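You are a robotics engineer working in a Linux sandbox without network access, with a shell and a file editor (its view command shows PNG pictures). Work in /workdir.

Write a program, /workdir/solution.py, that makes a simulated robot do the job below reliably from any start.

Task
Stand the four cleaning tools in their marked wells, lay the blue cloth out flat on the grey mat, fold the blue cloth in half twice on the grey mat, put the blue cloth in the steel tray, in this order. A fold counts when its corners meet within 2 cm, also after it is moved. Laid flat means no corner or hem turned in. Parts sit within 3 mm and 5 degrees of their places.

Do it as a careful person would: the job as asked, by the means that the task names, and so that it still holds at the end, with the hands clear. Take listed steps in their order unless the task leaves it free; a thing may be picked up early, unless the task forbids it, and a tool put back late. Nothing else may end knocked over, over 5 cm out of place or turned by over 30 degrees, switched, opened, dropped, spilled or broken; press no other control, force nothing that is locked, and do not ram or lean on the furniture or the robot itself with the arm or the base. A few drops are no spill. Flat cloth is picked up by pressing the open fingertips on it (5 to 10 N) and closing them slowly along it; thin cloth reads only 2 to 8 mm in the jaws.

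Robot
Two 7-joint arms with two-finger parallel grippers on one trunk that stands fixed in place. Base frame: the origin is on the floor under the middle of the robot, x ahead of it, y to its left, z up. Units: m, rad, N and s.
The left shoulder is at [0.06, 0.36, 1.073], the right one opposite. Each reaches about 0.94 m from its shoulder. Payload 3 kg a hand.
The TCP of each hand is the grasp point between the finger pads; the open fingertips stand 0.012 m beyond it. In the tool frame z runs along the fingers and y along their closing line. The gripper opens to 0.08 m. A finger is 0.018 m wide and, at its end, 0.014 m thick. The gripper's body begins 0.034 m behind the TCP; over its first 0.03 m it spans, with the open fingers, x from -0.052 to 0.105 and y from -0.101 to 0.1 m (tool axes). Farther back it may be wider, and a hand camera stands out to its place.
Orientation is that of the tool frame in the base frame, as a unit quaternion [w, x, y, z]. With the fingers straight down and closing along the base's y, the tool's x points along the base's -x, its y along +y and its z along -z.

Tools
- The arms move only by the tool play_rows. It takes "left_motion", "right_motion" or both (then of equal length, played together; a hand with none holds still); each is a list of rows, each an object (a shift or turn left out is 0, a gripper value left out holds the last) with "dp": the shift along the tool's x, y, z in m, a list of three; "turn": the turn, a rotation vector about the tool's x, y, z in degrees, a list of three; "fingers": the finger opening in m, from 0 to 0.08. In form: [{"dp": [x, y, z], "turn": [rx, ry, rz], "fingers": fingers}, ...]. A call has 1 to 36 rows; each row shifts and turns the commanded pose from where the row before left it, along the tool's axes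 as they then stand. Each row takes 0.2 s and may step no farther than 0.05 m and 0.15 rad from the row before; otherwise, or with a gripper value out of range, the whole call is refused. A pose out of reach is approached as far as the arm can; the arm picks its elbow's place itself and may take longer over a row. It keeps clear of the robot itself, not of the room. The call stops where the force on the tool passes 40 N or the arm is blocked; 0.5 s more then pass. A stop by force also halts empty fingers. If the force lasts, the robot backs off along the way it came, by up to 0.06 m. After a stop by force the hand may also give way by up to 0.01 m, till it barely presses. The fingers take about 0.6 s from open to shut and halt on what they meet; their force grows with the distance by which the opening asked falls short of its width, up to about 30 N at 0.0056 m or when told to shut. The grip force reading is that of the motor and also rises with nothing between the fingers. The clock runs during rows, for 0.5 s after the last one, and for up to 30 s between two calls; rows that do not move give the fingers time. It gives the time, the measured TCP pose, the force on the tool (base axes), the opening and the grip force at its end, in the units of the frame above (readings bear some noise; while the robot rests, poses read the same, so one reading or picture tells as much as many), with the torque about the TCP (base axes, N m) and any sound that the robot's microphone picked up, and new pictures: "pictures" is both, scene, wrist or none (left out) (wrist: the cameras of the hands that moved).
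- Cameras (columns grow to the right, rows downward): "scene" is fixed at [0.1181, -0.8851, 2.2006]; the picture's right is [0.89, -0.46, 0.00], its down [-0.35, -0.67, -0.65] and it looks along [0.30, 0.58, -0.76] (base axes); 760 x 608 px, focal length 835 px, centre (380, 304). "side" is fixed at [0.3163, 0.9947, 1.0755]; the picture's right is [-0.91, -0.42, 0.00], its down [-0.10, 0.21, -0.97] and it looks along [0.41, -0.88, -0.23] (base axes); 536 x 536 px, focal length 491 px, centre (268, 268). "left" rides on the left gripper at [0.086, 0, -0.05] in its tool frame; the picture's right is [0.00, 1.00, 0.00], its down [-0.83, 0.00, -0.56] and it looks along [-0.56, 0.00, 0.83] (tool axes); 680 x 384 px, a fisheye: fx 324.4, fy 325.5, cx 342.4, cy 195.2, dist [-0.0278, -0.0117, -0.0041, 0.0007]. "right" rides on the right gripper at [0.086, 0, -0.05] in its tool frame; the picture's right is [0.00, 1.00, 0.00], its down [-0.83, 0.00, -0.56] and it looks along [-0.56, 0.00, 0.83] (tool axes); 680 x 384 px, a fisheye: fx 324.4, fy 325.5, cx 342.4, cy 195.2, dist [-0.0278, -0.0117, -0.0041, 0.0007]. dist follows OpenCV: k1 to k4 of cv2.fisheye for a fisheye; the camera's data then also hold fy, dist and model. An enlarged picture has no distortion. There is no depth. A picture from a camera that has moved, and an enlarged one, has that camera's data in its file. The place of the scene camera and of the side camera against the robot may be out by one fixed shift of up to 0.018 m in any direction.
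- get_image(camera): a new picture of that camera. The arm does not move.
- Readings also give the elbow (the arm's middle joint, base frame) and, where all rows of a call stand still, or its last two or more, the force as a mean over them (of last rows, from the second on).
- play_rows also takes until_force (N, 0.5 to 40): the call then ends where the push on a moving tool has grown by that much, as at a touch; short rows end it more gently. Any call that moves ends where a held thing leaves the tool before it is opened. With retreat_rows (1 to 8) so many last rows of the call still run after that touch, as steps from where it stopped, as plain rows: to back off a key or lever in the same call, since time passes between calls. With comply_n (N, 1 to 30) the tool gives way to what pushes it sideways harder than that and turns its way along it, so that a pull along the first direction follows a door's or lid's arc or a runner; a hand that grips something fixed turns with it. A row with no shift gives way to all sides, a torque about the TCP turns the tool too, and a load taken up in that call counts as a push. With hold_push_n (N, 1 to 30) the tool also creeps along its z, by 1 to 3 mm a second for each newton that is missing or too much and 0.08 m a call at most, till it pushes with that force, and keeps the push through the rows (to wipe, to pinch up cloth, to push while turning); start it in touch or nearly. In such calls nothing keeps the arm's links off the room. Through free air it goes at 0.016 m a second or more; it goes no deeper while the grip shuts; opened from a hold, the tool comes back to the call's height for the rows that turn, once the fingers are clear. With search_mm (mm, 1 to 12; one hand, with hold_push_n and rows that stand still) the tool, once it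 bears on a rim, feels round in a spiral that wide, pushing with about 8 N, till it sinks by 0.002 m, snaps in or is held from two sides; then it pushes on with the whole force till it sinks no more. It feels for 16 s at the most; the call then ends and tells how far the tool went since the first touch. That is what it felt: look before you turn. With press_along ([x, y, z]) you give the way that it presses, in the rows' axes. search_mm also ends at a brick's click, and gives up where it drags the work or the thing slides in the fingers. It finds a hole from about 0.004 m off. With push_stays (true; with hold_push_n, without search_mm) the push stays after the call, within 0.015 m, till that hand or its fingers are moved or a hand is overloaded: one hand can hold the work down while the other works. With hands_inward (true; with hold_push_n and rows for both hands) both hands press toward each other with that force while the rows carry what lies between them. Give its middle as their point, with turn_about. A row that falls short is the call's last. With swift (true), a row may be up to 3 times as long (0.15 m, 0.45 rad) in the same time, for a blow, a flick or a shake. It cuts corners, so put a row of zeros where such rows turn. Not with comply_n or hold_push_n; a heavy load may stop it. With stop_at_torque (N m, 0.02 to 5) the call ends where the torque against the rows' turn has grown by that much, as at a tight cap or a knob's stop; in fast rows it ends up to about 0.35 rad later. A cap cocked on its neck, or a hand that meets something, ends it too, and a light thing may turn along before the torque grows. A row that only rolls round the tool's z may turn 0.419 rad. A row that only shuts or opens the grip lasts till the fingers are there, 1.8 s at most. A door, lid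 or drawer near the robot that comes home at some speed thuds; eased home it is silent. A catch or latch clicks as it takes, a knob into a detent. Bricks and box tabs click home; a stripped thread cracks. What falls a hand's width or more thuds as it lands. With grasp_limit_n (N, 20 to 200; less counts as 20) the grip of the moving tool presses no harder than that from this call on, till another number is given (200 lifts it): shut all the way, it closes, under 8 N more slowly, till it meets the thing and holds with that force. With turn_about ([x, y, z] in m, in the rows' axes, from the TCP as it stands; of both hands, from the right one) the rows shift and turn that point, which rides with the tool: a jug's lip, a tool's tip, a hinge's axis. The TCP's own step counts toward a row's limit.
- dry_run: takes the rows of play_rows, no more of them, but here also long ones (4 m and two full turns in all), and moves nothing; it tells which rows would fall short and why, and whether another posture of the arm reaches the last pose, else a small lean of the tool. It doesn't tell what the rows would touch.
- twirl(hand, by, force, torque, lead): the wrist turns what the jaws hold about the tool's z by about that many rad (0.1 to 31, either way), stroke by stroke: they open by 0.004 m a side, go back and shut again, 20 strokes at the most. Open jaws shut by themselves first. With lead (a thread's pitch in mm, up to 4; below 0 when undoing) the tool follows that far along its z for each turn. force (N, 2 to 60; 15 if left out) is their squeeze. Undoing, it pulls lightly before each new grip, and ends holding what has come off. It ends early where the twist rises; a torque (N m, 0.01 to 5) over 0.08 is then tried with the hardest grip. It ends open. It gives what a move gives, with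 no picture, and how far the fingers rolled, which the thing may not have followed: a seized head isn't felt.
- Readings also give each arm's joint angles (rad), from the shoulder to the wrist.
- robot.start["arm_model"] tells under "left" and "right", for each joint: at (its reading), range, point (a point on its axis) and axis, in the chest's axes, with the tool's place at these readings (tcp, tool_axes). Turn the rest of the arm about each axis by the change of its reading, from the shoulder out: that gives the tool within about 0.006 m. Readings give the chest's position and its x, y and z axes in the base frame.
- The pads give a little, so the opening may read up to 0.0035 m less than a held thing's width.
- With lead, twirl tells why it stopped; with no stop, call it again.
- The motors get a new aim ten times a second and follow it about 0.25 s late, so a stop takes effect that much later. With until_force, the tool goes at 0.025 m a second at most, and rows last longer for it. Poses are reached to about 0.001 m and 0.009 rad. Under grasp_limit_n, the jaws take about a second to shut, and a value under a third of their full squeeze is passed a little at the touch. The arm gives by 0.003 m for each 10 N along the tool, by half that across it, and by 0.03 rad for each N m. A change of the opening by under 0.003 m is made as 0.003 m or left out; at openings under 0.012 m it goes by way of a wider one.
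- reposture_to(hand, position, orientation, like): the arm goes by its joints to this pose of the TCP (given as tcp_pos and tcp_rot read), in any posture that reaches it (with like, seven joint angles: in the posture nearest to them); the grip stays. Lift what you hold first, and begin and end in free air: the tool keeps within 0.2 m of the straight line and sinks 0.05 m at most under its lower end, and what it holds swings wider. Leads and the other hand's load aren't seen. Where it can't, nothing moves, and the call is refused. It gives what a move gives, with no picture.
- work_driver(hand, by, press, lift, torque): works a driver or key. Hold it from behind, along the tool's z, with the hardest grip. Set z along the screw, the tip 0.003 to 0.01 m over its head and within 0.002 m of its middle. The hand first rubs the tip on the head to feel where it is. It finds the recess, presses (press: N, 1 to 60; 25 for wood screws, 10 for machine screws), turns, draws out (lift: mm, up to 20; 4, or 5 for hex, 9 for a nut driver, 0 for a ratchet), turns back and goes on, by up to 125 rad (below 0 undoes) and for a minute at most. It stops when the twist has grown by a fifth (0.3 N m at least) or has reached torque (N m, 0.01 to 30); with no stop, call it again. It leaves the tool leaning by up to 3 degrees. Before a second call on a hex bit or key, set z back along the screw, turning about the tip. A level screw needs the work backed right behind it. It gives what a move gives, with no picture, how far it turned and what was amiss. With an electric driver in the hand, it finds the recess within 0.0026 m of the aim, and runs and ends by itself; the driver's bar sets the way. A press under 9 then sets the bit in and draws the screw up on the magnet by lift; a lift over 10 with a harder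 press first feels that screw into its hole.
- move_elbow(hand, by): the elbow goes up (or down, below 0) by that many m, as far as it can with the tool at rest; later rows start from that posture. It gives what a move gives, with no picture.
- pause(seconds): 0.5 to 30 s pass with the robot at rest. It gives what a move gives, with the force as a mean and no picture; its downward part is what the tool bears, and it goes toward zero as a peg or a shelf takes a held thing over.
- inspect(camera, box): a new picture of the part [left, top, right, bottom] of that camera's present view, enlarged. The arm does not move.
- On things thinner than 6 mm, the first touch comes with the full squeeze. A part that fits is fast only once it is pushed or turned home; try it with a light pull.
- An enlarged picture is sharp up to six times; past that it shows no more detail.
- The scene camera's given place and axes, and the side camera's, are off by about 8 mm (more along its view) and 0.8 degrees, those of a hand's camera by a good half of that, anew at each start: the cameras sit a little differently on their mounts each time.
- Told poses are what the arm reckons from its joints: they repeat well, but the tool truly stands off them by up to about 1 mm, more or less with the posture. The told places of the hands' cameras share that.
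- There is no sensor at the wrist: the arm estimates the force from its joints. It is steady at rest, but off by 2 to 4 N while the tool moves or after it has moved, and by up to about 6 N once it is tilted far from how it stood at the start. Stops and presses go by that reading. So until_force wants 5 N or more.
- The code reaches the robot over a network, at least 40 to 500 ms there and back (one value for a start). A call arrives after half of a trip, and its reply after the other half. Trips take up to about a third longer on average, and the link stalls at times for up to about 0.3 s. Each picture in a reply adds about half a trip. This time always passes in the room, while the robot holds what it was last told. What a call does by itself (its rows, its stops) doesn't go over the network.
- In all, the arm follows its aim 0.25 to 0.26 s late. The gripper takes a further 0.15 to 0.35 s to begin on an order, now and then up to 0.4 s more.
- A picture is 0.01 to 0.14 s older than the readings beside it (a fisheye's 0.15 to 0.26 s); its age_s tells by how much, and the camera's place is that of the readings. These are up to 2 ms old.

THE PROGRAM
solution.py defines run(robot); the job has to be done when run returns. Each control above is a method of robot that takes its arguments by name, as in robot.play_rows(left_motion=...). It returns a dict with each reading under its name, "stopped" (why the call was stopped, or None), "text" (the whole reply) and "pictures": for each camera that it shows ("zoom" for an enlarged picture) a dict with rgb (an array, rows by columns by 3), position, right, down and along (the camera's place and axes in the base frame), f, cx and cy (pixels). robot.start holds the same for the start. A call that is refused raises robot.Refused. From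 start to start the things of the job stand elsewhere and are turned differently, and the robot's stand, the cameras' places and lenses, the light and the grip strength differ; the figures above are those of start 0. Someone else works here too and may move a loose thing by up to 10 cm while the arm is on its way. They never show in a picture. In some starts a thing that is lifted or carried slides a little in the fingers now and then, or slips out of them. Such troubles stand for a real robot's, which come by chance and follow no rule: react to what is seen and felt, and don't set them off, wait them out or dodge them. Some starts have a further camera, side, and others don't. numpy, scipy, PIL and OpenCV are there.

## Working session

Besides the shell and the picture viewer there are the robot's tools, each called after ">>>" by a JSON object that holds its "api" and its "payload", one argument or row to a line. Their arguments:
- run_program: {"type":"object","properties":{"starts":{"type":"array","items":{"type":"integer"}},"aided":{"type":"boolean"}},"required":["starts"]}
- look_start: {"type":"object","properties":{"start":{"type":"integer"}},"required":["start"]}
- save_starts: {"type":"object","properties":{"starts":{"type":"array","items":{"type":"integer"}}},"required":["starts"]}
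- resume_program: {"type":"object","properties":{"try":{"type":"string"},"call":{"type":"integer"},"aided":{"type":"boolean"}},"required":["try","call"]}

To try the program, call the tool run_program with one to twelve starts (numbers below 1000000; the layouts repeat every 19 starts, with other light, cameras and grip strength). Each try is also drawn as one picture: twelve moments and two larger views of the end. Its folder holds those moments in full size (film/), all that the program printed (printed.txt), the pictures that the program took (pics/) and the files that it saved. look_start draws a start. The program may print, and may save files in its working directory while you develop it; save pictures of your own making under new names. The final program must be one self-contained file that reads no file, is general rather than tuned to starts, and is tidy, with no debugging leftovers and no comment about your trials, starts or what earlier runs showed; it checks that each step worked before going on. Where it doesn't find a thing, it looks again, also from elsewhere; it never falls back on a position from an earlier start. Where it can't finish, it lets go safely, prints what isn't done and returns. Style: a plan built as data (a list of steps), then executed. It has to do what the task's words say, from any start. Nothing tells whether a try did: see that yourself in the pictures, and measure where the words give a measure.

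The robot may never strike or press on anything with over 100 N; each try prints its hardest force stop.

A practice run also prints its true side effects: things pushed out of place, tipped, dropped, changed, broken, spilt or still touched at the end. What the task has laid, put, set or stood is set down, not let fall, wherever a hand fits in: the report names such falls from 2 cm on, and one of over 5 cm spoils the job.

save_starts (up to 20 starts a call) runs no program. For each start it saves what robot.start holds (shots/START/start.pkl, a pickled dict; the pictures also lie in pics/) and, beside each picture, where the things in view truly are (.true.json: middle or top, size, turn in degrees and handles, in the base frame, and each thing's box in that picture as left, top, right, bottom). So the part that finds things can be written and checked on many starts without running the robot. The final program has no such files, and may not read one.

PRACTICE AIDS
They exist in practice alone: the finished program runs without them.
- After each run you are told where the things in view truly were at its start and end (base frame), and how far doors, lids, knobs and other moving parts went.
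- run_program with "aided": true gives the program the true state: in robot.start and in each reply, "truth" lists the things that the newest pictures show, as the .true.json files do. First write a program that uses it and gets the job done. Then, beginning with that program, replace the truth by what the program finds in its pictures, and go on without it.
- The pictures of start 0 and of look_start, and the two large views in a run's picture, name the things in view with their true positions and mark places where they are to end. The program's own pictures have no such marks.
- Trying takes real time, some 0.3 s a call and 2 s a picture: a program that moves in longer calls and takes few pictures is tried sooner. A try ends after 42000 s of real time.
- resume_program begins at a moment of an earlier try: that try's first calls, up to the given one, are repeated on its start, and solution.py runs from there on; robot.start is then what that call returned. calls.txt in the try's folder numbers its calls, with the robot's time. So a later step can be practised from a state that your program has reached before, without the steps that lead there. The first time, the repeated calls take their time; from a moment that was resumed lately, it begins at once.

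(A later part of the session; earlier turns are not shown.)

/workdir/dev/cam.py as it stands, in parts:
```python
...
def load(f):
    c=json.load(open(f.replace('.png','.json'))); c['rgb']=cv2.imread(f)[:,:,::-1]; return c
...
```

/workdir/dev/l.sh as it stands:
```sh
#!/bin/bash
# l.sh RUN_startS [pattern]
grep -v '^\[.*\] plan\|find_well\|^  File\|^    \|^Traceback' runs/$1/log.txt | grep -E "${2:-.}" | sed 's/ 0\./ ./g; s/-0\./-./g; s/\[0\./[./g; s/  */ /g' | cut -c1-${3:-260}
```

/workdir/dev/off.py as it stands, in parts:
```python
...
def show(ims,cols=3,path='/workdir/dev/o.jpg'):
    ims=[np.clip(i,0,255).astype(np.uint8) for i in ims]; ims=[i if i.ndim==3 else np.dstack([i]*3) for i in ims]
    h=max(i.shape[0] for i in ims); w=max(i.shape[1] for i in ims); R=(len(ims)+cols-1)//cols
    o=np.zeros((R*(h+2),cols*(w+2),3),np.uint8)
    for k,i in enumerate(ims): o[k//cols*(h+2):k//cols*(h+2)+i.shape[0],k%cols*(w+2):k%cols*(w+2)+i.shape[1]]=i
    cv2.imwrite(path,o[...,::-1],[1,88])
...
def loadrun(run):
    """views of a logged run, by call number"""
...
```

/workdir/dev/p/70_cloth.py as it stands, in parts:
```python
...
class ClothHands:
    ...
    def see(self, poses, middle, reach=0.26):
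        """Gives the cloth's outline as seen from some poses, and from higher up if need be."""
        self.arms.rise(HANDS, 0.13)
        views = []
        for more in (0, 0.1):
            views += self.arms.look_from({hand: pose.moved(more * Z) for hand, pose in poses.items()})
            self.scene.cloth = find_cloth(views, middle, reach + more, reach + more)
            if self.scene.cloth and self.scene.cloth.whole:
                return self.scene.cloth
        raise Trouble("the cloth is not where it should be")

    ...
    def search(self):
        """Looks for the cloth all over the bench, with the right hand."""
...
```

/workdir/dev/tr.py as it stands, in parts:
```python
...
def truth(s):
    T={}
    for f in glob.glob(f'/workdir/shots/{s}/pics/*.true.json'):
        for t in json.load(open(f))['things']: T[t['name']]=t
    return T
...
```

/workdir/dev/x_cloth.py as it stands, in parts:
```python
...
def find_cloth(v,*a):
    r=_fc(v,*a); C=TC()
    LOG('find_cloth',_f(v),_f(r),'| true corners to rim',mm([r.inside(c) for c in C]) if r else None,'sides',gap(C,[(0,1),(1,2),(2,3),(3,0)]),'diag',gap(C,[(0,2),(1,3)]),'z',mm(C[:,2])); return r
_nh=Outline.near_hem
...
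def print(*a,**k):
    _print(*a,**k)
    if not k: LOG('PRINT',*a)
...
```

```bash
cd /workdir; for s in 19 20 21 25 26 28; do echo == $s; dev/l.sh 039_start$s '' 250 | sed -n '/lay the cloth/,/fold the cloth in half/p' | grep -v STOP | sed 's/true corners to rim/tr/; s/find_cloth//; s/whole True//' | cut -c1-215| grep -v "=====" | head -24; done | head -130
```

```text
== 19
[102 182s]  (V102) O(mid [ .6463 -.1996] turn 1.4 size [168.9, 306.3] area .505 ) | tr [-1.1, -2.0, 33.3, -.1] sides [159.4, 248.8, 97.3, 264.1] diag [200.7, 341.8] z [1.0, 1.0, 9.0, 1.0]
[102 182s] hem [[-.4, .0, 1.0], [-1.1, -.9, 1.0]]
[110 196s]  (V110, V110) O(mid [ .665 -.2002] turn 2.2 size [206.1, 307.0] area .650 ) | tr [-1.0, -1.4, 34.1, -.4] sides [158.4, 244.4, 150.1, 261.2] diag [238.6, 343.7] z [1.0, 1.0, 1.0, 1.0]
[110 196s] hem [[-.4, .4, 1.0], [-1.0, -.7, 1.0]]
[115 209s] pinched [(0.002, np.float64(0.0139)), (0.0021, np.float64(0.0132))]
[123 228s]  (V123, V123) O(mid [.69 .1327] turn -4.5 size [277.8, 273.7] area .941 ) | tr [-8.0, -1.5, -1.9, -5.5] sides [256.4, 275.6, 262.4, 274.3] diag [377.7, 378.2] z [4.0, 2.0, 3.0, 3.0]
[131 239s]  (V131, V131) O(mid [.6903 .1319] turn -3.7 size [278.4, 275.5] area .952 ) | tr [-3.2, -2.1, -1.9, -2.6] sides [266.4, 275.5, 269.4, 274.4] diag [384.3, 383.4] z [3.0, 2.0, 3.0, 3.0]
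[131 239s] PRINT Trouble: the cloth is not all on the mat
[134 244s]  (V134) O(mid [.6914 .1329] turn -3.7 size [279.2, 279.1] area .961 ) | tr [-3.1, -2.3, -4.9, -1.3] sides [266.4, 275.5, 269.4, 274.4] diag [384.3, 383.4] z [3.0, 2.0, 3.0, 3.0]
[134 244s] hem [[-3.2, -2.4, 3.0], [-.6, -6.8, 3.0]]
[136 248s]  (V136, V136) O(mid [.6907 .1318] turn -3.5 size [279.0, 275.7] area .956 ) | tr [-2.7, -2.1, -1.9, -1.8] sides [266.4, 275.5, 269.4, 274.4] diag [384.3, 383.4] z [3.0, 2.0, 3.0, 3.0]
[136 248s] hem [[.2, 2.5, 3.0], [.0, -3.9, 3.0]]
[140 261s] pinched [(0.0041, np.float64(0.0156)), (0.0039, np.float64(0.0153))]
[147 279s]  (V147, V147) O(mid [.6966 .1445] turn .7 size [277.6, 276.3] area .951 ) | tr [-7.0, -2.7, -1.9, -5.0] sides [266.1, 276.0, 263.0, 280.0] diag [387.8, 379.7] z [3.0, 3.0, 3.0, 3.0]
[155 289s]  (V155, V155) O(mid [.6967 .1427] turn .5 size [277.5, 279.8] area .960 ) | tr [-3.6, -2.7, -1.9, -2.4] sides [270.1, 276.0, 271.0, 279.0] diag [390.5, 384.7] z [3.0, 3.0, 3.0, 3.0]
[155 289s] NOTE (flat, (70, 92, 94, 94)) | true [[559.0, -2.0, 3.0], [829.0, 6.0, 3.0], [827.0, 282.0, 3.0], [556.0, 277.0, 3.0]]
== 20
[129 275s]  (V129) O(mid [ .5767 -.1511] turn -1.9 size [168.4, 306.3] area .505 ) | tr [-.5, -1.5, 35.8, -.3] sides [158.8, 248.4, 97.2, 264.2] diag [200.4, 341.4] z [1.0, 1.0, 9.0, 1.0]
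[129 275s] hem [[-.2, .2, 1.0], [-.6, -.5, 1.0]]
[138 295s]  (V138, V138) O(mid [ .5957 -.1537] turn -2.4 size [204.8, 306.5] area .651 ) | tr [.1, .1, 36.2, -1.2] sides [159.1, 241.4, 148.5, 261.1] diag [235.6, 342.7] z [1.0, 1.0, 1.0, 1.0]
[138 295s] hem [[-1.7, .3, 1.0], [-1.1, 1.6, 1.0]]
[143 307s] pinched [(0.0019, np.float64(0.0133)), (0.01, np.float64(0.0134))]
[151 328s]  (V151, V151) O(mid [.6402 .1844] turn -5.2 size [275.3, 276.7] area .955 ) | tr [-1.2, -.6, -1.1, -5.1] sides [267.1, 276.9, 264.4, 267.1] diag [382.7, 377.7] z [3.0, 3.0, 3.0, 3.0]
[159 342s]  (V159, V159) O(mid [.639 .1846] turn -5.2 size [278.1, 277.0] area .960 ) | tr [-1.2, -.6, -1.1, -3.4] sides [267.1, 276.9, 271.4, 267.5] diag [382.7, 383.0] z [3.0, 3.0, 3.0, 3.0]
[159 342s] PRINT Trouble: the cloth is not all on the mat
[162 349s]  (V162) O(mid [.6377 .1835] turn -5.1 size [278.8, 277.6] area .954 ) | tr [-1.6, -1.3, -6.9, -2.1] sides [267.1, 276.9, 271.4, 267.5] diag [382.7, 383.0] z [3.0, 3.0, 3.0, 3.0]
[162 349s] hem [[-3.6, -.3, 3.0], [-3.2, .0, 3.0]]
[164 355s]  (V164, V164) O(mid [.6388 .1847] turn -5.2 size [279.6, 276.9] area .962 ) | tr [-1.1, -.9, -1.2, -2.3] sides [267.1, 276.9, 271.4, 267.5] diag [382.7, 383.0] z [3.0, 3.0, 3.0, 3.0]
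[164 355s] hem [[-2.0, 1.5, 3.0], [-1.4, -.4, 3.0]]
[169 368s] pinched [(0.0019, np.float64(0.0156)), (0.01, np.float64(0.0153))]
[179 393s]  (V179, V179) O(mid [.641 .1856] turn -4.5 size [278.0, 279.3] area .964 ) | tr [-1.7, -1.3, -.3, -5.5] sides [268.7, 277.7, 264.4, 272.1] diag [386.0, 379.8] z [3.0, 3.0, 3.0, 3.0]
[187 407s]  (V187, V187) O(mid [.6404 .1857] turn -4.4 size [279.1, 279.4] area .968 ) | tr [-1.7, -.8, -.8, -3.1] sides [268.7, 277.7, 272.4, 271.5] diag [386.0, 384.9] z [3.0, 3.0, 3.0, 3.0]
[187 407s] PRINT Trouble: the cloth is not all on the mat
[190 415s]  (V190) O(mid [.639 .1842] turn -4.4 size [279.2, 279.2] area .962 ) | tr [-1.4, -2.5, -7.2, -2.6] sides [268.7, 277.7, 272.4, 271.5] diag [386.0, 384.9] z [3.0, 3.0, 3.0, 3.0]
[190 415s] hem [[-3.1, 1.0, 3.0], [-.7, -2.0, 3.0]]
[192 421s]  (V192, V192) O(mid [.6404 .1855] turn -4.5 size [280.4, 279.5] area .971 ) | tr [-1.5, -1.0, -.7, -2.9] sides [268.7, 277.7, 272.4, 271.5] diag [386.0, 384.9] z [3.0, 3.0, 3.0, 3.0]
[192 421s] hem [[-2.5, 1.8, 3.0], [-.4, -1.8, 3.0]]
[197 440s] pinched [(0.0022, np.float64(0.0154)), (0.0022, np.float64(0.0152))]
[204 462s]  (V204, V204) O(mid [.6468 .1936] turn .0 size [279.2, 280.0] area .968 ) | tr [-3.4, -2.1, -.1, -4.5] sides [265.0, 277.0, 266.0, 274.0] diag [385.5, 379.7] z [3.0, 3.0, 3.0, 3.0]
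[212 477s]  (V212, V212) O(mid [.6471 .1933] turn .4 size [279.0, 280.9] area .976 ) | tr [-1.9, -1.8, -.4, -3.0] sides [270.0, 277.0, 273.0, 274.0] diag [388.9, 384.7] z [3.0, 3.0, 3.0, 3.0]
[212 477s] NOTE (flat, (88, 94, 92, 98)) | true [[508.0, 51.0, 3.0], [778.0, 53.0, 3.0], [779.0, 330.0, 3.0], [506.0, 325.0, 3.0]]
== 21
[102 174s]  (V102) O(mid [ .6032 -.2989] turn -10.0 size [167.9, 306.9] area .501 ) | tr [-.3, -.7, 35.5, -.5] sides [159.2, 249.0, 97.2, 264.2] diag [200.2, 342.0] z [1.0, 1.0, 10.0, 1.0]
[102 174s] hem [[-.3, .7, 1.0], [-1.0, -.0, 1.0]]
[111 190s]  (V111, V111) O(mid [ .6214 -.303 ] turn -9.8 size [204.7, 309.4] area .654 ) | tr [-.4, -.5, 32.4, -.4] sides [157.0, 244.2, 148.4, 261.6] diag [237.7, 343.0] z [1.0, 1.0, 1.0, 1.0]
[111 190s] hem [[-2.2, -.7, 1.0], [-1.0, 1.1, 1.0]]
[115 204s] pinched [(0.0019, np.float64(0.0131)), (0.0099, np.float64(0.0141))]
[123 223s]  (V123, V123) O(mid [.6777 .0403] turn .0 size [280.8, 273.6] area .958 ) | tr [-1.5, -.5, -1.4, -.7] sides [268.0, 275.0, 270.0, 270.0] diag [381.9, 384.0] z [3.0, 3.0, 3.0, 3.0]
[131 234s]  (V131, V131) O(mid [.6777 .0403] turn .0 size [280.8, 273.6] area .957 ) | tr [-1.5, -.5, -1.7, -1.1] sides [269.0, 275.0, 270.0, 270.0] diag [382.6, 384.0] z [3.0, 3.0, 3.0, 3.0]
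[131 234s] PRINT Trouble: the cloth is not all on the mat
[134 239s]  (V134) O(mid [.6783 .0395] turn .0 size [278.4, 274.4] area .956 ) | tr [-1.4, -.9, -4.5, -3.8] sides [269.0, 275.0, 270.0, 270.0] diag [382.6, 384.0] z [3.0, 3.0, 3.0, 3.0]
[134 239s] hem [[-3.1, 2.5, 3.0], [-2.7, .0, 3.0]]
[136 244s]  (V136, V136) O(mid [.6777 .04 ] turn .0 size [280.8, 273.6] area .957 ) | tr [-1.3, -.2, -2.3, -1.4] sides [269.0, 275.0, 270.0, 270.0] diag [382.6, 384.0] z [3.0, 3.0, 3.0, 3.0]
[136 244s] hem [[-.7, 1.6, 3.0], [-2.9, -.4, 3.0]]
[140 261s] pinched [(0.0021, np.float64(0.0153)), (0.0099, np.float64(0.0162))]
[148 280s]  (V148, V148) O(mid [.6826 .046 ] turn -.9 size [276.3, 279.8] area .959 ) | tr [-2.1, -1.3, -1.4, -4.1] sides [269.0, 277.0, 255.3, 267.7] diag [385.4, 370.2] z [3.0, 3.0, 3.0, 13.0]
[156 290s]  (V156, V156) O(mid [.6823 .0461] turn -.9 size [276.9, 279.9] area .964 ) | tr [-1.5, -1.3, -1.4, -1.9] sides [270.0, 277.0, 265.1, 267.2] diag [385.4, 377.7] z [3.0, 3.0, 3.0, 10.0]
[156 290s] NOTE (flat, (88, 100, 94, 96)) | true [[541.0, -92.0, 3.0], [811.0, -97.0, 3.0], [814.0, 180.0, 3.0], [549.0, 175.0, 10.0]]
== 25
[107 198s]  (V107) O(mid [ .6404 -.2234] turn 1.4 size [168.2, 307.0] area .506 ) | tr [-1.1, -.0, 34.5, -.3] sides [160.3, 249.7, 95.9, 264.0] diag [202.0, 341.4] z [1.0, 1.0, 9.0, 1.0]
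[107 198s] hem [[-1.1, -.2, 1.0], [-2.1, -.2, 1.0]]
[116 216s]  (V116, V116) O(mid [ .659 -.2242] turn 1.5 size [206.9, 307.0] area .659 ) | tr [.5, .2, 34.9, -.9] sides [158.1, 240.3, 151.7, 262.2] diag [236.6, 343.2] z [1.0, 1.0, 1.0, 1.0]
[116 216s] hem [[-1.5, .1, 1.0], [-.7, 1.3, 1.0]]
[121 226s] pinched [(0.002, np.float64(0.0136)), (0.0091, np.float64(0.0136))]
[128 244s]  (V128, V128) O(mid [.737 .0801] turn -5.9 size [275.7, 278.1] area .962 ) | tr [-.5, .7, -.5, -4.0] sides [266.6, 276.4, 263.8, 267.7] diag [382.6, 377.2] z [3.0, 2.0, 3.0, 3.0]
[136 256s]  (V136, V136) O(mid [.7361 .0803] turn -5.9 size [277.4, 277.9] area .965 ) | tr [-.5, .7, -.7, -2.0] sides [266.6, 276.4, 269.8, 268.1] diag [382.6, 381.7] z [3.0, 2.0, 3.0, 3.0]
[136 256s] PRINT Trouble: the cloth is not all on the mat
[139 262s]  (V139) O(mid [.7367 .081 ] turn -6.6 size [279.2, 277.3] area .960 ) | tr [-.8, .3, -3.5, -3.6] sides [266.6, 276.4, 269.8, 268.1] diag [382.6, 381.7] z [3.0, 2.0, 3.0, 3.0]
[139 262s] hem [[-4.5, .9, 3.0], [-1.6, -.2, 3.0]]
[141 267s]  (V141, V141) O(mid [.7363 .0802] turn -5.9 size [278.3, 277.8] area .966 ) | tr [-.8, .6, -.5, -1.3] sides [266.6, 276.4, 269.8, 268.1] diag [382.6, 381.7] z [3.0, 2.0, 3.0, 3.0]
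[141 267s] hem [[-1.2, .9, 3.0], [-.6, -.7, 3.0]]
[145 282s] pinched [(0.0027, np.float64(0.0155)), (0.0025, np.float64(0.0155))]
[152 300s]  (V152, V152) O(mid [.7467 .0911] turn -.2 size [275.3, 278.0] area .964 ) | tr [-3.0, -.5, -.3, -3.1] sides [264.0, 276.0, 266.0, 272.0] diag [384.0, 378.3] z [4.0, 3.0, 3.0, 3.0]
[160 311s]  (V160, V160) O(mid [.7463 .091 ] turn .3 size [276.2, 278.6] area .971 ) | tr [-2.2, -.7, .3, -1.8] sides [269.0, 276.0, 272.0, 273.0] diag [387.5, 383.3] z [3.0, 3.0, 3.0, 3.0]
[160 311s] NOTE (flat, (86, 90, 94, 92)) | true [[607.0, -49.0, 3.0], [876.0, -48.0, 3.0], [878.0, 228.0, 3.0], [606.0, 224.0, 3.0]]
[231 474s]  (V231) O(mid [ .9078 -.2127] turn 1.2 size [153.2, 139.0] area .256 ) | tr [-7.2, -6.1, -7.5, -6.3] sides [4.2, 5.2, 15.0, 14.3] diag [2.2, 10.2] z [5.0, 6.0, 7.0, 8.0]
[231 474s] hem [[-134.5, -5.7, 6.0], [-6.5, 120.2, 8.0]]
[232 474s] TEXT right hand out of reach, approached as far as the arm can: row 9 (row 9: the arm is stretched; short by .023 m and .035 rad)
[232 477s] PRINT Trouble: a pose is out of reach
[235 484s]  (V235) O(mid [ .908 -.2124] turn 1.5 size [152.4, 139.2] area .255 ) | tr [-6.7, -5.3, -7.1, -6.3] sides [4.2, 5.2, 15.0, 14.3] diag [2.2, 10.2] z [5.0, 6.0, 7.0, 8.0]
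[235 484s] hem [[-134.5, -6.5, 6.0], [-7.7, 120.7, 8.0]]
[236 484s] TEXT right hand out of reach, approached as far as the arm can: row 9 (row 9: the arm is stretched; short by .021 m and .035 rad)
[236 487s] PRINT Trouble: a pose is out of reach
== 26
[125 259s]  (V125) O(mid [ .5475 -.2839] turn 7.8 size [170.3, 307.8] area .508 ) | tr [.4, -2.3, 36.1, .9] sides [159.3, 248.6, 97.4, 263.5] diag [200.6, 341.5] z [1.0, 1.0, 9.0, 1.0]
[125 259s] hem [[1.0, -.3, 1.0], [.9, -.2, 1.0]]
[134 277s]  (V134, V134) O(mid [ .5657 -.2815] turn 7.9 size [205.2, 306.1] area .653 ) | tr [.5, -1.3, 34.9, -.3] sides [155.6, 243.4, 150.0, 261.2] diag [239.3, 341.2] z [1.0, 1.0, 1.0, 1.0]
[134 277s] hem [[-1.7, -1.5, 1.0], [-.9, .9, 1.0]]
[139 290s] pinched [(0.002, np.float64(0.0133)), (0.0104, np.float64(0.0137))]
[147 312s]  (V147, V147) O(mid [.5891 .0327] turn -4.9 size [276.1, 276.2] area .957 ) | tr [-.5, -1.0, -1.4, -4.3] sides [269.1, 275.8, 265.5, 268.1] diag [382.8, 379.8] z [3.0, 3.0, 3.0, 3.0]
[157 328s]  (V157, V157) O(mid [.5883 .0326] turn -4.8 size [278.0, 276.8] area .963 ) | tr [-.7, -1.0, -1.4, -2.2] sides [269.0, 275.8, 271.5, 269.6] diag [383.4, 384.4] z [3.0, 3.0, 3.0, 3.0]
[157 328s] PRINT Trouble: the cloth is not all on the mat
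[160 334s]  (V160) O(mid [.5885 .0328] turn -4.1 size [278.1, 281.1] area .968 ) | tr [-.4, -2.3, -3.2, -.5] sides [269.0, 275.8, 271.5, 269.6] diag [383.4, 384.4] z [3.0, 3.0, 3.0, 3.0]
[160 334s] hem [[-2.3, -1.5, 3.0], [.5, -1.9, 3.0]]
[162 339s]  (V162, V162) O(mid [.589 .0321] turn -4.1 size [276.8, 278.0] area .961 ) | tr [-.9, -1.2, -1.7, -1.5] sides [269.0, 275.8, 271.5, 269.6] diag [383.4, 384.4] z [3.0, 3.0, 3.0, 3.0]
[162 339s] hem [[-1.7, 1.4, 3.0], [-.9, -.6, 3.0]]
[167 352s] pinched [(0.002, np.float64(0.0156)), (0.0024, np.float64(0.0158))]
[175 373s]  (V175, V175) O(mid [.5872 .0348] turn -5.2 size [276.2, 275.9] area .952 ) | tr [-3.3, -1.0, -1.5, -3.1] sides [254.1, 275.8, 267.2, 266.4] diag [374.5, 377.2] z [16.0, 3.0, 3.0, 3.0]
[185 390s]  (V185, V185) O(mid [.5866 .0335] turn -4.1 size [277.8, 278.8] area .965 ) | tr [-1.5, -.4, -1.4, -2.1] sides [263.6, 275.8, 273.2, 269.3] diag [383.7, 381.2] z [9.0, 3.0, 3.0, 3.0]
[185 390s] PRINT Trouble: the cloth is not all on the mat
[188 397s]  (V188) O(mid [.5871 .0338] turn -3.5 size [277.6, 282.2] area .971 ) | tr [-4.0, -1.1, -2.6, -.5] sides [263.6, 275.8, 273.2, 269.3] diag [383.7, 381.2] z [9.0, 3.0, 3.0, 3.0]
[188 397s] hem [[-5.5, -5.0, 3.0], [-.0, -6.3, 9.0]]
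[190 403s]  (V190, V190) O(mid [.587 .0331] turn -3.6 size [276.5, 279.7] area .964 ) | tr [-1.3, -.8, -1.6, -1.7] sides [263.6, 275.8, 273.2, 269.3] diag [383.7, 381.2] z [9.0, 3.0, 3.0, 3.0]
[190 403s] hem [[-1.9, .7, 3.0], [.9, -2.1, 9.0]]
[195 421s] pinched [(0.0038, np.float64(0.0156)), (0.0026, np.float64(0.016))]
[203 444s]  (V203, V203) O(mid [.5871 .0392] turn -3.6 size [276.9, 277.7] area .951 ) | tr [-2.1, -2.1, -2.3, -4.0] sides [255.8, 276.6, 264.1, 266.4] diag [377.2, 374.2] z [15.0, 3.0, 3.0, 3.0]
[214 462s]  (V214, V214) O(mid [.5876 .0375] turn -2.8 size [276.8, 281.1] area .969 ) | tr [.3, -.4, -2.3, -1.9] sides [264.3, 276.6, 272.1, 270.3] diag [386.3, 379.5] z [9.0, 3.0, 3.0, 3.0]
[214 462s] NOTE (flat, (80, 96, 92, 92)) | true [[446.0, -96.0, 9.0], [710.0, -108.0, 3.0], [728.0, 168.0, 3.0], [456.0, 174.0, 3.0]]
== 28
[102 191s]  (V102) O(mid [ .5601 -.184 ] turn -11.3 size [167.7, 306.4] area .504 ) | tr [-.2, -1.2, 35.9, -1.0] sides [158.8, 248.9, 97.5, 264.2] diag [200.4, 342.1] z [1.0, 1.0, 9.0, 1.0]
[102 191s] hem [[-1.0, .8, 1.0], [-.7, .0, 1.0]]
[111 208s]  (V111, V111) O(mid [ .5794 -.1886] turn -10.6 size [206.1, 308.0] area .656 ) | tr [-.7, -.6, 34.5, -1.2] sides [161.9, 245.2, 149.0, 261.3] diag [239.0, 344.9] z [1.0, 1.0, 1.0, 1.0]
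[111 208s] hem [[-.9, 1.1, 1.0], [-1.8, 1.1, 1.0]]
[116 225s] pinched [(0.0023, np.float64(0.0138)), (0.0105, np.float64(0.0127))]
[124 248s]  (V124, V124) O(mid [.6389 .1337] turn -4.4 size [276.6, 276.8] area .954 ) | tr [-1.7, .1, -1.7, -5.3] sides [268.0, 277.7, 263.3, 267.0] diag [382.5, 378.2] z [3.0, 3.0, 3.0, 3.0]
[134 263s]  (V134, V134) O(mid [.6377 .1337] turn -4.4 size [278.8, 277.0] area .958 ) | tr [-1.7, .1, -1.2, -3.0] sides [268.0, 277.7, 271.3, 266.4] diag [382.5, 383.4] z [3.0, 3.0, 3.0, 3.0]
[134 263s] PRINT Trouble: the cloth is not all on the mat
[137 270s]  (V137) O(mid [.6389 .1331] turn -3.5 size [277.4, 282.4] area .960 ) | tr [-1.7, -.3, -4.7, -3.4] sides [268.0, 277.7, 271.3, 266.4] diag [382.5, 383.4] z [3.0, 3.0, 3.0, 3.0]
[137 270s] hem [[-4.8, -.3, 3.0], [-2.4, .0, 3.0]]
[139 275s]  (V139, V139) O(mid [.638 .1336] turn -4.4 size [280.3, 277.7] area .963 ) | tr [-.7, .4, -1.5, -2.2] sides [268.0, 277.7, 271.3, 266.4] diag [382.5, 383.4] z [3.0, 3.0, 3.0, 3.0]
[139 275s] hem [[-2.4, 1.0, 3.0], [-1.6, -.3, 3.0]]
[144 293s] pinched [(0.0023, np.float64(0.0156)), (0.0105, np.float64(0.0148))]
[152 315s]  (V152, V152) O(mid [.6399 .1344] turn -4.5 size [277.0, 279.2] area .969 ) | tr [-.9, .5, -2.0, -4.9] sides [268.7, 277.7, 269.3, 270.7] diag [386.0, 382.2] z [3.0, 3.0, 3.0, 3.0]
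[160 327s]  (V160, V160) O(mid [.639 .1332] turn -3.4 size [278.6, 281.8] area .972 ) | tr [-1.6, .1, -2.0, -2.6] sides [269.7, 277.7, 273.3, 270.5] diag [386.7, 384.8] z [3.0, 3.0, 3.0, 3.0]
[160 327s] PRINT Trouble: the cloth is not all on the mat
[163 333s]  (V163) O(mid [.6396 .1336] turn -3.6 size [278.8, 283.3] area .973 ) | tr [-1.8, -.2, -5.0, -3.0] sides [269.7, 277.7, 273.3, 270.5] diag [386.7, 384.8] z [3.0, 3.0, 3.0, 3.0]
[163 333s] hem [[-3.9, .7, 3.0], [-1.8, -1.5, 3.0]]
[165 337s]  (V165, V165) O(mid [.6389 .1331] turn -3.4 size [279.2, 281.8] area .974 ) | tr [-1.1, -.0, -2.2, -2.1] sides [269.7, 277.7, 273.3, 270.5] diag [386.7, 384.8] z [3.0, 3.0, 3.0, 3.0]
[165 337s] hem [[-1.1, 2.1, 3.0], [-1.4, -.2, 3.0]]
```

```bash
cd /workdir; ls runs | cut -c1-3 | uniq -c | tail -8; cat > dev/lay.py <<'E'
import re,sys,glob,pickle,numpy as np
for d in sorted(sum([glob.glob(f'runs/{r}_start*') for r in sys.argv[1].split(',')],[])):
    L=open(d+'/log.txt').read().split('\n')
    try: mat=pickle.load(open(d+'/notes.pkl','rb'))[0][4]
    except: continue
    k=0;st=0
    for l in L:
        if '=====' in l: st=1 if 'lay the' in l else 0; k+=st
        if st==1 and 'pinched' in l: o=re.findall(r'\((0\.\d+),',l); st=2; continue
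        if st>=2 and 'find_cloth' in l:
            m=re.search(r'mid \[ ?(\S+) +(\S+) ?\] turn (\S+)',l); z=l.split(' z ')[1]
            if st==2: z0=z; st=3; continue
            if m: print(d[5:],k,o,'mid',np.round((np.array([float(m[1]),float(m[2].strip(']'))])-mat[:2])*1e3),'turn',m[3],z0,z)
            st=0
E
python3 dev/lay.py 036,037,038,039
```

```text
     12 032
      6 033
      8 034
      8 035
      4 036
      3 037
     12 038
     12 039
039_start19 1 ['0.002', '0.0021'] mid [-27. -32.] turn -3.7 [4.0, 2.0, 3.0, 3.0] [3.0, 2.0, 3.0, 3.0]
039_start19 2 ['0.0041', '0.0039'] mid [-21. -22.] turn 0.5 [3.0, 3.0, 3.0, 3.0] [3.0, 3.0, 3.0, 3.0]
039_start20 1 ['0.0019', '0.01'] mid [-30. -31.] turn -5.2 [3.0, 3.0, 3.0, 3.0] [3.0, 3.0, 3.0, 3.0]
039_start20 2 ['0.0019', '0.01'] mid [-29. -30.] turn -4.4 [3.0, 3.0, 3.0, 3.0] [3.0, 3.0, 3.0, 3.0]
039_start20 3 ['0.0022', '0.0022'] mid [-22. -22.] turn 0.4 [3.0, 3.0, 3.0, 3.0] [3.0, 3.0, 3.0, 3.0]
039_start21 1 ['0.0019', '0.0099'] mid [-41. -25.] turn 0.0 [3.0, 3.0, 3.0, 3.0] [3.0, 3.0, 3.0, 3.0]
039_start21 2 ['0.0021', '0.0099'] mid [-36. -19.] turn -0.9 [3.0, 3.0, 3.0, 13.0] [3.0, 3.0, 3.0, 10.0]
039_start22 1 ['0.0019', '0.0106'] mid [-38. -22.] turn 0.0 [3.0, 3.0, 3.0, 3.0] [3.0, 3.0, 3.0, 3.0]
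039_start24 1 ['0.0026', '0.0022'] mid [-25. -24.] turn -1.3 [3.0, 3.0, 3.0, 3.0] [3.0, 3.0, 3.0, 3.0]
039_start25 1 ['0.002', '0.0091'] mid [-32. -36.] turn -5.9 [3.0, 2.0, 3.0, 3.0] [3.0, 2.0, 3.0, 3.0]
039_start25 2 ['0.0027', '0.0025'] mid [-22. -25.] turn 0.3 [4.0, 3.0, 3.0, 3.0] [3.0, 3.0, 3.0, 3.0]
039_start26 1 ['0.002', '0.0104'] mid [-29. -32.] turn -4.8 [3.0, 3.0, 3.0, 3.0] [3.0, 3.0, 3.0, 3.0]
039_start26 2 ['0.002', '0.0024'] mid [-31. -31.] turn -4.1 [16.0, 3.0, 3.0, 3.0] [9.0, 3.0, 3.0, 3.0]
039_start26 3 ['0.0038', '0.0026'] mid [-30. -27.] turn -2.8 [15.0, 3.0, 3.0, 3.0] [9.0, 3.0, 3.0, 3.0]
039_start28 1 ['0.0023', '0.0105'] mid [-31. -32.] turn -4.4 [3.0, 3.0, 3.0, 3.0] [3.0, 3.0, 3.0, 3.0]
039_start28 2 ['0.0023', '0.0105'] mid [-30. -32.] turn -3.4 [3.0, 3.0, 3.0, 3.0] [3.0, 3.0, 3.0, 3.0]
039_start28 3 ['0.0023', '0.0025'] mid [-23. -21.] turn 0.0 [3.0, 3.0, 3.0, 3.0] [3.0, 3.0, 3.0, 3.0]
039_start33 1 ['0.0034', '0.002'] mid [-25. -23.] turn 0.0 [3.0, 3.0, 3.0, 3.0] [3.0, 3.0, 3.0, 3.0]
039_start37 1 ['0.0019', '0.0043'] mid [-22. -27.] turn -0.2 [4.0, 3.0, 3.0, 4.0] [3.0, 3.0, 3.0, 3.0]
039_start37 2 ['0.0022', '0.0018'] mid [-78.   7.] turn 33.4 [7.0, 4.0, 5.0, 22.0] [8.0, 4.0, 3.0, 10.0]
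039_start37 3 ['0.0021', '0.0025'] mid [-118.  -38.] turn -17.8 [6.0, 4.0, 6.0, 25.0] [6.0, 4.0, 2.0, 9.0]
039_start37 4 ['0.0019', '0.0105'] mid [-49. -19.] turn 3.5 [11.0, 8.0, 5.0, 27.0] [13.0, 7.0, 5.0, 12.0]
```

```bash
cd /workdir; ls runs/036_start* | head -30; for d in runs/036_start* runs/035_start* runs/034_start*; do echo $d; grep -a "pinched" -A2 $d/log.txt 2>/dev/null | head -3 | cut -c1-200; done | head -60; cat dev/fn.py; ls runs/039_start19 runs/039_start19/pics | head -40
```

```text
runs/036_start0:
calls.txt
film
film.png
log.txt
pics
printed.txt
solution.py
views.pkl

runs/036_start5:
calls.txt
film
film.png
log.txt
pics
printed.txt
solution.py
views.pkl

runs/036_start6:
calls.txt
film
film.png
log.txt
pics
printed.txt
solution.py
views.pkl

runs/036_start0
[41 94s]    pinched [(0.0023, np.float64(0.014)), (0.0101, np.float64(0.0139))]
[50 116s] find_cloth (V50, V50) O(mid [0.6886 0.1325] turn -4.7 size [275.4, 276.8] area 0.954 whole True) | true corners to rim [-2.1, -0.9, -1.3, -4.6] sides [268.1, 275.8, 265.4, 267.0] diag [382.0
[55 124s] ===== fold_first
runs/036_start5
[42 96s]    pinched [(0.0026, np.float64(0.0137)), (0.002, np.float64(0.0145))]
[50 117s] find_cloth (V50, V50) O(mid [0.5478 0.089 ] turn -1.1 size [276.1, 276.1] area 0.953 whole True) | true corners to rim [-3.5, -0.7, 0.3, -3.7] sides [263.1, 275.0, 265.0, 268.0] diag [378.3,
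[55 126s] ===== fold_first
runs/036_start6
[40 106s]    pinched [(0.0024, np.float64(0.0143)), (0.0102, np.float64(0.0138))]
[49 129s] find_cloth (V49, V49) O(mid [0.7403 0.0798] turn -4.8 size [276.4, 276.0] area 0.957 whole True) | true corners to rim [-0.9, -0.1, -1.4, -5.6] sides [268.1, 275.9, 267.4, 266.9] diag [382.8
[54 139s] ===== fold_first
runs/036_start7
[39 92s]    pinched [(0.0027, np.float64(0.014)), (0.0027, np.float64(0.0132))]
[47 114s] find_cloth (V47, V47) O(mid [0.5969 0.0409] turn -0.7 size [275.2, 275.3] area 0.948 whole True) | true corners to rim [-4.7, -1.4, -0.7, -3.1] sides [264.0, 275.0, 262.0, 269.0] diag [380.5
[50 118s]    STOP stopped in row 2 (left hand): the force on the tool passed its limit at 40 N (the readings are from after the 
runs/035_start11
runs/035_start13
runs/035_start15
runs/035_start17
runs/035_start18
runs/035_start3
runs/035_start6
runs/035_start7
runs/034_start11
runs/034_start13
runs/034_start14
runs/034_start15
runs/034_start16
runs/034_start17
runs/034_start18
runs/034_start6
import ast,sys
f=sys.argv[1]; s=open(f).read(); t=ast.parse(s)
last={}
for n in ast.walk(t):
    if isinstance(n,ast.FunctionDef) and n.name in sys.argv[2:]: last[n.name]=n
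for k in sys.argv[2:]:
    if k in last: print(ast.get_source_segment(s,last[k]));print()
runs/039_start19:
calls.txt
film
film.png
log.txt
notes.pkl
pics
printed.txt
solution.py
views.pkl

runs/039_start19/pics:
000_left.json
000_left.png
000_right.json
000_right.png
000_scene.json
000_scene.png
000_side.json
000_side.png
005_left.json
005_left.png
008_left.json
008_left.png
010_left.json
010_left.png
013_left.json
013_left.png
015_left.json
015_left.png
018_left.json
018_left.png
022_left.json
022_left.png
024_left.json
024_left.png
027_left.json
027_left.png
030_left.json
030_left.png
```

```bash
cd /workdir; dev/l.sh 039_start25 '' 250 | sed -n '/put the cloth/,$p' | head -16; cat dev/off.py; dev/l.sh 039_start23 '' 200 | sed -n '/held thing left/,$p' | head -24
```

```text
[195 397s] ===== put the cloth in the tray
[197 401s] find_tray ((V197), [ .9135 -.2089 . ]) -> ([ .9155 -.2109 . ], 0) 
[199 407s] find_cloth (V199) O(mid [ .6844 -.3626] turn 32.6 size [147.9, 146.7] area .266 whole True) | true corners to rim [2.7, 3.1, -.6, 4.5] sides [2.4, 6.5, 14.6, 12.4] diag [5.1, 9.9] z [-7.0, -5.0, -6.0, 4.0]
[199 407s] NOTE (packet, O(mid [ .6844 -.3626] turn 32.6 size [147.9, 146.7] area .266 whole True)) | true [[664.0, -450.0, -7.0], [665.0, -449.0, -5.0], [661.0, -454.0, -6.0], [668.0, -446.0, 4.0]]
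[199 407s] NOTE (overhang, [ .6621 -.4533 . ], .0334) | true [[664.0, -450.0, -7.0], [665.0, -449.0, -5.0], [661.0, -454.0, -6.0], [668.0, -446.0, 4.0]]
[202 418s] clamp_corner () -> .1746 
[209 436s] find_cloth (V209) O(mid [ .8962 -.2129] turn 1.4 size [151.1, 141.6] area .261 whole False) | true corners to rim [-2.1, -.3, -2.5, -.5] sides [4.2, 5.2, 15.0, 14.3] diag [2.2, 10.2] z [5.0, 6.0, 7.0, 8.0]
[211 438s] find_cloth (V209, V211) O(mid [ .8951 -.2133] turn .8 size [148.0, 141.0] area .256 whole False) | true corners to rim [-2.1, -.3, -2.5, -.5] sides [4.2, 5.2, 15.0, 14.3] diag [2.2, 10.2] z [5.0, 6.0, 7.0, 8.0]
[211 438s] PRINT Trouble: the cloth is not where it should be
[213 443s] find_cloth (V213) None | true corners to rim None sides [4.2, 5.2, 15.0, 14.3] diag [2.2, 10.2] z [5.0, 6.0, 7.0, 8.0]
[215 445s] find_cloth (V213, V215) O(mid [ .8953 -.2091] turn .0 size [146.4, 149.6] area .261 whole False) | true corners to rim [-3.4, -1.3, -4.0, -1.5] sides [4.2, 5.2, 15.0, 14.3] diag [2.2, 10.2] z [5.0, 6.0, 7.0, 8.0]
[215 445s] PRINT Trouble: the cloth is not where it should be
[218 451s] find_cloth (V218) None | true corners to rim None sides [4.2, 5.2, 15.0, 14.3] diag [2.2, 10.2] z [5.0, 6.0, 7.0, 8.0]
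[220 453s] find_cloth (V218, V220) None | true corners to rim None sides [4.2, 5.2, 15.0, 14.3] diag [2.2, 10.2] z [5.0, 6.0, 7.0, 8.0]
[220 453s] PRINT Trouble: the cloth is not where it should be
[222 458s] find_cloth (V222, V222) None | true corners to rim None sides [4.2, 5.2, 15.0, 14.3] diag [2.2, 10.2] z [5.0, 6.0, 7.0, 8.0]
import glob,pickle,sys,numpy as np,cv2
np.set_printoptions(precision=4,suppress=True,linewidth=170)
for _f in sorted(glob.glob('/workdir/dev/p/*.py')): exec(compile(open(_f).read(),_f,'exec'))
class FR:
    def __init__(s,start): s.start=start
def mkview(a,hand,pic,axes):
    v=View.__new__(View); v.arms,v.hand,v.picture,v.tool_axes=a,hand,pic,axes; v.rgb=np.asarray(pic['rgb'],np.float32); return v
def load029(s):
    out,truth=pickle.load(open(f'/workdir/runs/029_start{s}/views.pkl','rb'))
    a=Arms(FR({})); return a,[mkview(a,h,p,ax) for t,h,p,ax,tx,j in out],{t['name']:t for t in truth},out
def show(ims,cols=3,path='/workdir/dev/o.jpg'):
    ims=[np.clip(i,0,255).astype(np.uint8) for i in ims]; ims=[i if i.ndim==3 else np.dstack([i]*3) for i in ims]
    h=max(i.shape[0] for i in ims); w=max(i.shape[1] for i in ims); R=(len(ims)+cols-1)//cols
    o=np.zeros((R*(h+2),cols*(w+2),3),np.uint8)
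    for k,i in enumerate(ims): o[k//cols*(h+2):k//cols*(h+2)+i.shape[0],k%cols*(w+2):k%cols*(w+2)+i.shape[1]]=i
    cv2.imwrite(path,o[...,::-1],[1,88])
S029=[1,4,5,6,9,12,15,18]
def cal029(s):
    a,V,T,out=load029(s); m=find_mat(V[:1])
    m=calibrate(a,'left',[v for v in V[1:] if v.hand=='left'],m,0.03); calibrate(a,'right',[v for v in V[1:] if v.hand=='right'],m,0.0007)
    return a,V,T,m
def loadrun(run):
    """views of a logged run, by call number"""
    import json,os
    out={}; files=[]
    for f in sorted(glob.glob(f'/workdir/runs/{run}/pics/*.json')):
        if f.endswith('.true.json'): continue
        j=json.load(open(f)); files.append([f[:-5]+'.png',np.r_[j['position'],j['along'],j['f']/1000]])
    for d in pickle.load(open(f'/workdir/runs/{run}/views.pkl','rb')):
        key=np.r_[d['pic']['position'],d['pic']['along'],d['pic']['f']/1000]
        c=[f for f in files if abs(f[1]-key).max()<1e-5]
        if not c or not os.path.exists(c[0][0]): continue
        files=[f for f in files if f is not c[0]]
        a=Arms(FR({})); a.mount=d['mount']; a.grey=d['grey']; a.bench_height=d['bench']
        v=mkview(a,d['hand'],{**d['pic'],'rgb':cv2.imread(c[0][0])[...,::-1]},d['axes']); v.pose=Pose.of(d['at'],d['axes'],d['yaw']); v.truth=d['truth']; v.opening=d['opening']; v.n=d['n']; v.file=c[0][0]; out[d['n']]=v
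    return out
[80 162s] STOP stopped in row 4 (left hand): the held thing left the tool; the commanded pose is now the measured one
[80 163s] PRINT Trouble: stopped in row 4 (left hand): the held thing left the tool; the commanded pose is now the measured one
[82 166s] ===== stand the four tools in their wells
[102 218s] PRINT Trouble: the fingers missed the lens brush
[104 222s] ===== stand the four tools in their wells
[124 273s] PRINT Trouble: the fingers missed the lens brush
[126 277s] ===== stand the four tools in their wells
[146 329s] PRINT Trouble: the fingers missed the lens brush
[148 333s] ===== stand the four tools in their wells
[168 386s] PRINT Trouble: the fingers missed the lens brush
[170 389s] ===== stand the four tools in their wells
[190 442s] PRINT Trouble: the fingers missed the lens brush
[192 446s] ===== stand the four tools in their wells
[212 497s] PRINT Trouble: the fingers missed the lens brush
[214 501s] ===== stand the four tools in their wells
[237 561s] STOP stopped in row 6 (left hand): the force on the tool changed by as much as was asked; the commanded pose now li
[239 564s] TEXT heard: thud
[242 575s] PRINT Trouble: the lens brush is not where it was
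[244 577s] ===== stand the four tools in their wells
[264 622s] TEXT left hand out of reach, approached as far as the arm can: row 9 (row 9: joint 1, 7 at its end (1 is at the shoulder); short by .003 m and .105 rad)
[264 625s] PRINT Trouble: a pose is out of reach
[265 626s] ===== stand the four tools in their wells
[285 669s] TEXT left hand out of reach, approached as far as the arm can: row 9 (row 9: joint 1, 7 at its end (1 is at the shoulder); short by .003 m and .122 rad)
[285 672s] PRINT Trouble: a pose is out of reach
```

```bash
cd /workdir; cat > dev/t9.py <<'E'
from off import *
V=loadrun('039_start25'); print(sorted(V)[-10:])
W=loadrun('039_start23'); ks=[k for k in sorted(W) if 80<k<104]; print(ks)
for k in (209,211): print(V[k].pose)
for k in ks[-3:]: print(W[k].pose, W[k].truth['lens brush'] if 'lens brush' in W[k].truth else W[k].truth.keys())
show([V[209].rgb,V[211].rgb]+[W[k].rgb for k in ks[-4:]],2)
E
cd dev; python3 t9.py | cut -c1-600; sed -n '97,106p' ../runs/039_start23/calls.txt | cut -c1-250
```

```text
[213, 215, 218, 220, 222, 224, 226, 228, 231, 235]
[85, 87, 89, 92, 94, 96, 98]
Pose(at=array([ 0.8656, -0.2109,  0.2503]), yaw=-0.11505172743130387, tilt=array([ 2.0559, -9.7568,  0.    ]))
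Pose(at=array([ 0.865 , -0.2112,  0.35  ]), yaw=-1.04638520070921e-14, tilt=array([  2.645 , -15.7548,   0.    ]))
Pose(at=array([0.6325, 0.4827, 0.1905]), yaw=0.11459152082898783, tilt=array([ 0.1145,  0.1147, -0.    ])) {'name': 'lens brush', 'centre': [0.594, 0.485, 0.746], 'size': [0.016, 0.016, 0.103], 'yaw': -90.0, 'tilt': 90, 'foot_top_z': [0.736, 0.756]}
Pose(at=array([0.6311, 0.4624, 0.1905]), yaw=79.6991428525192, tilt=array([ 0.0589, -0.2493,  0.    ])) {'name': 'lens brush', 'centre': [0.594, 0.485, 0.746], 'size': [0.016, 0.016, 0.103], 'yaw': -90.0, 'tilt': 90, 'foot_top_z': [0.736, 0.756]}
Pose(at=array([0.6527, 0.4858, 0.1474]), yaw=-0.9825401999619032, tilt=array([ 0.5962, 42.1934, -0.    ])) {'name': 'lens brush', 'centre': [0.594, 0.485, 0.746], 'size': [0.016, 0.016, 0.103], 'yaw': -90.0, 'tilt': 90, 'foot_top_z': [0.736, 0.756]}
97 207.2 s play_rows
98 208.3 s play_rows
99 210.1 s play_rows
100 211.2 s play_rows
101 216.5 s play_rows
102 218.1 s play_rows
103 219.6 s play_rows
104 221.6 s play_rows
105 226.1 s play_rows
106 227.2 s play_rows
```

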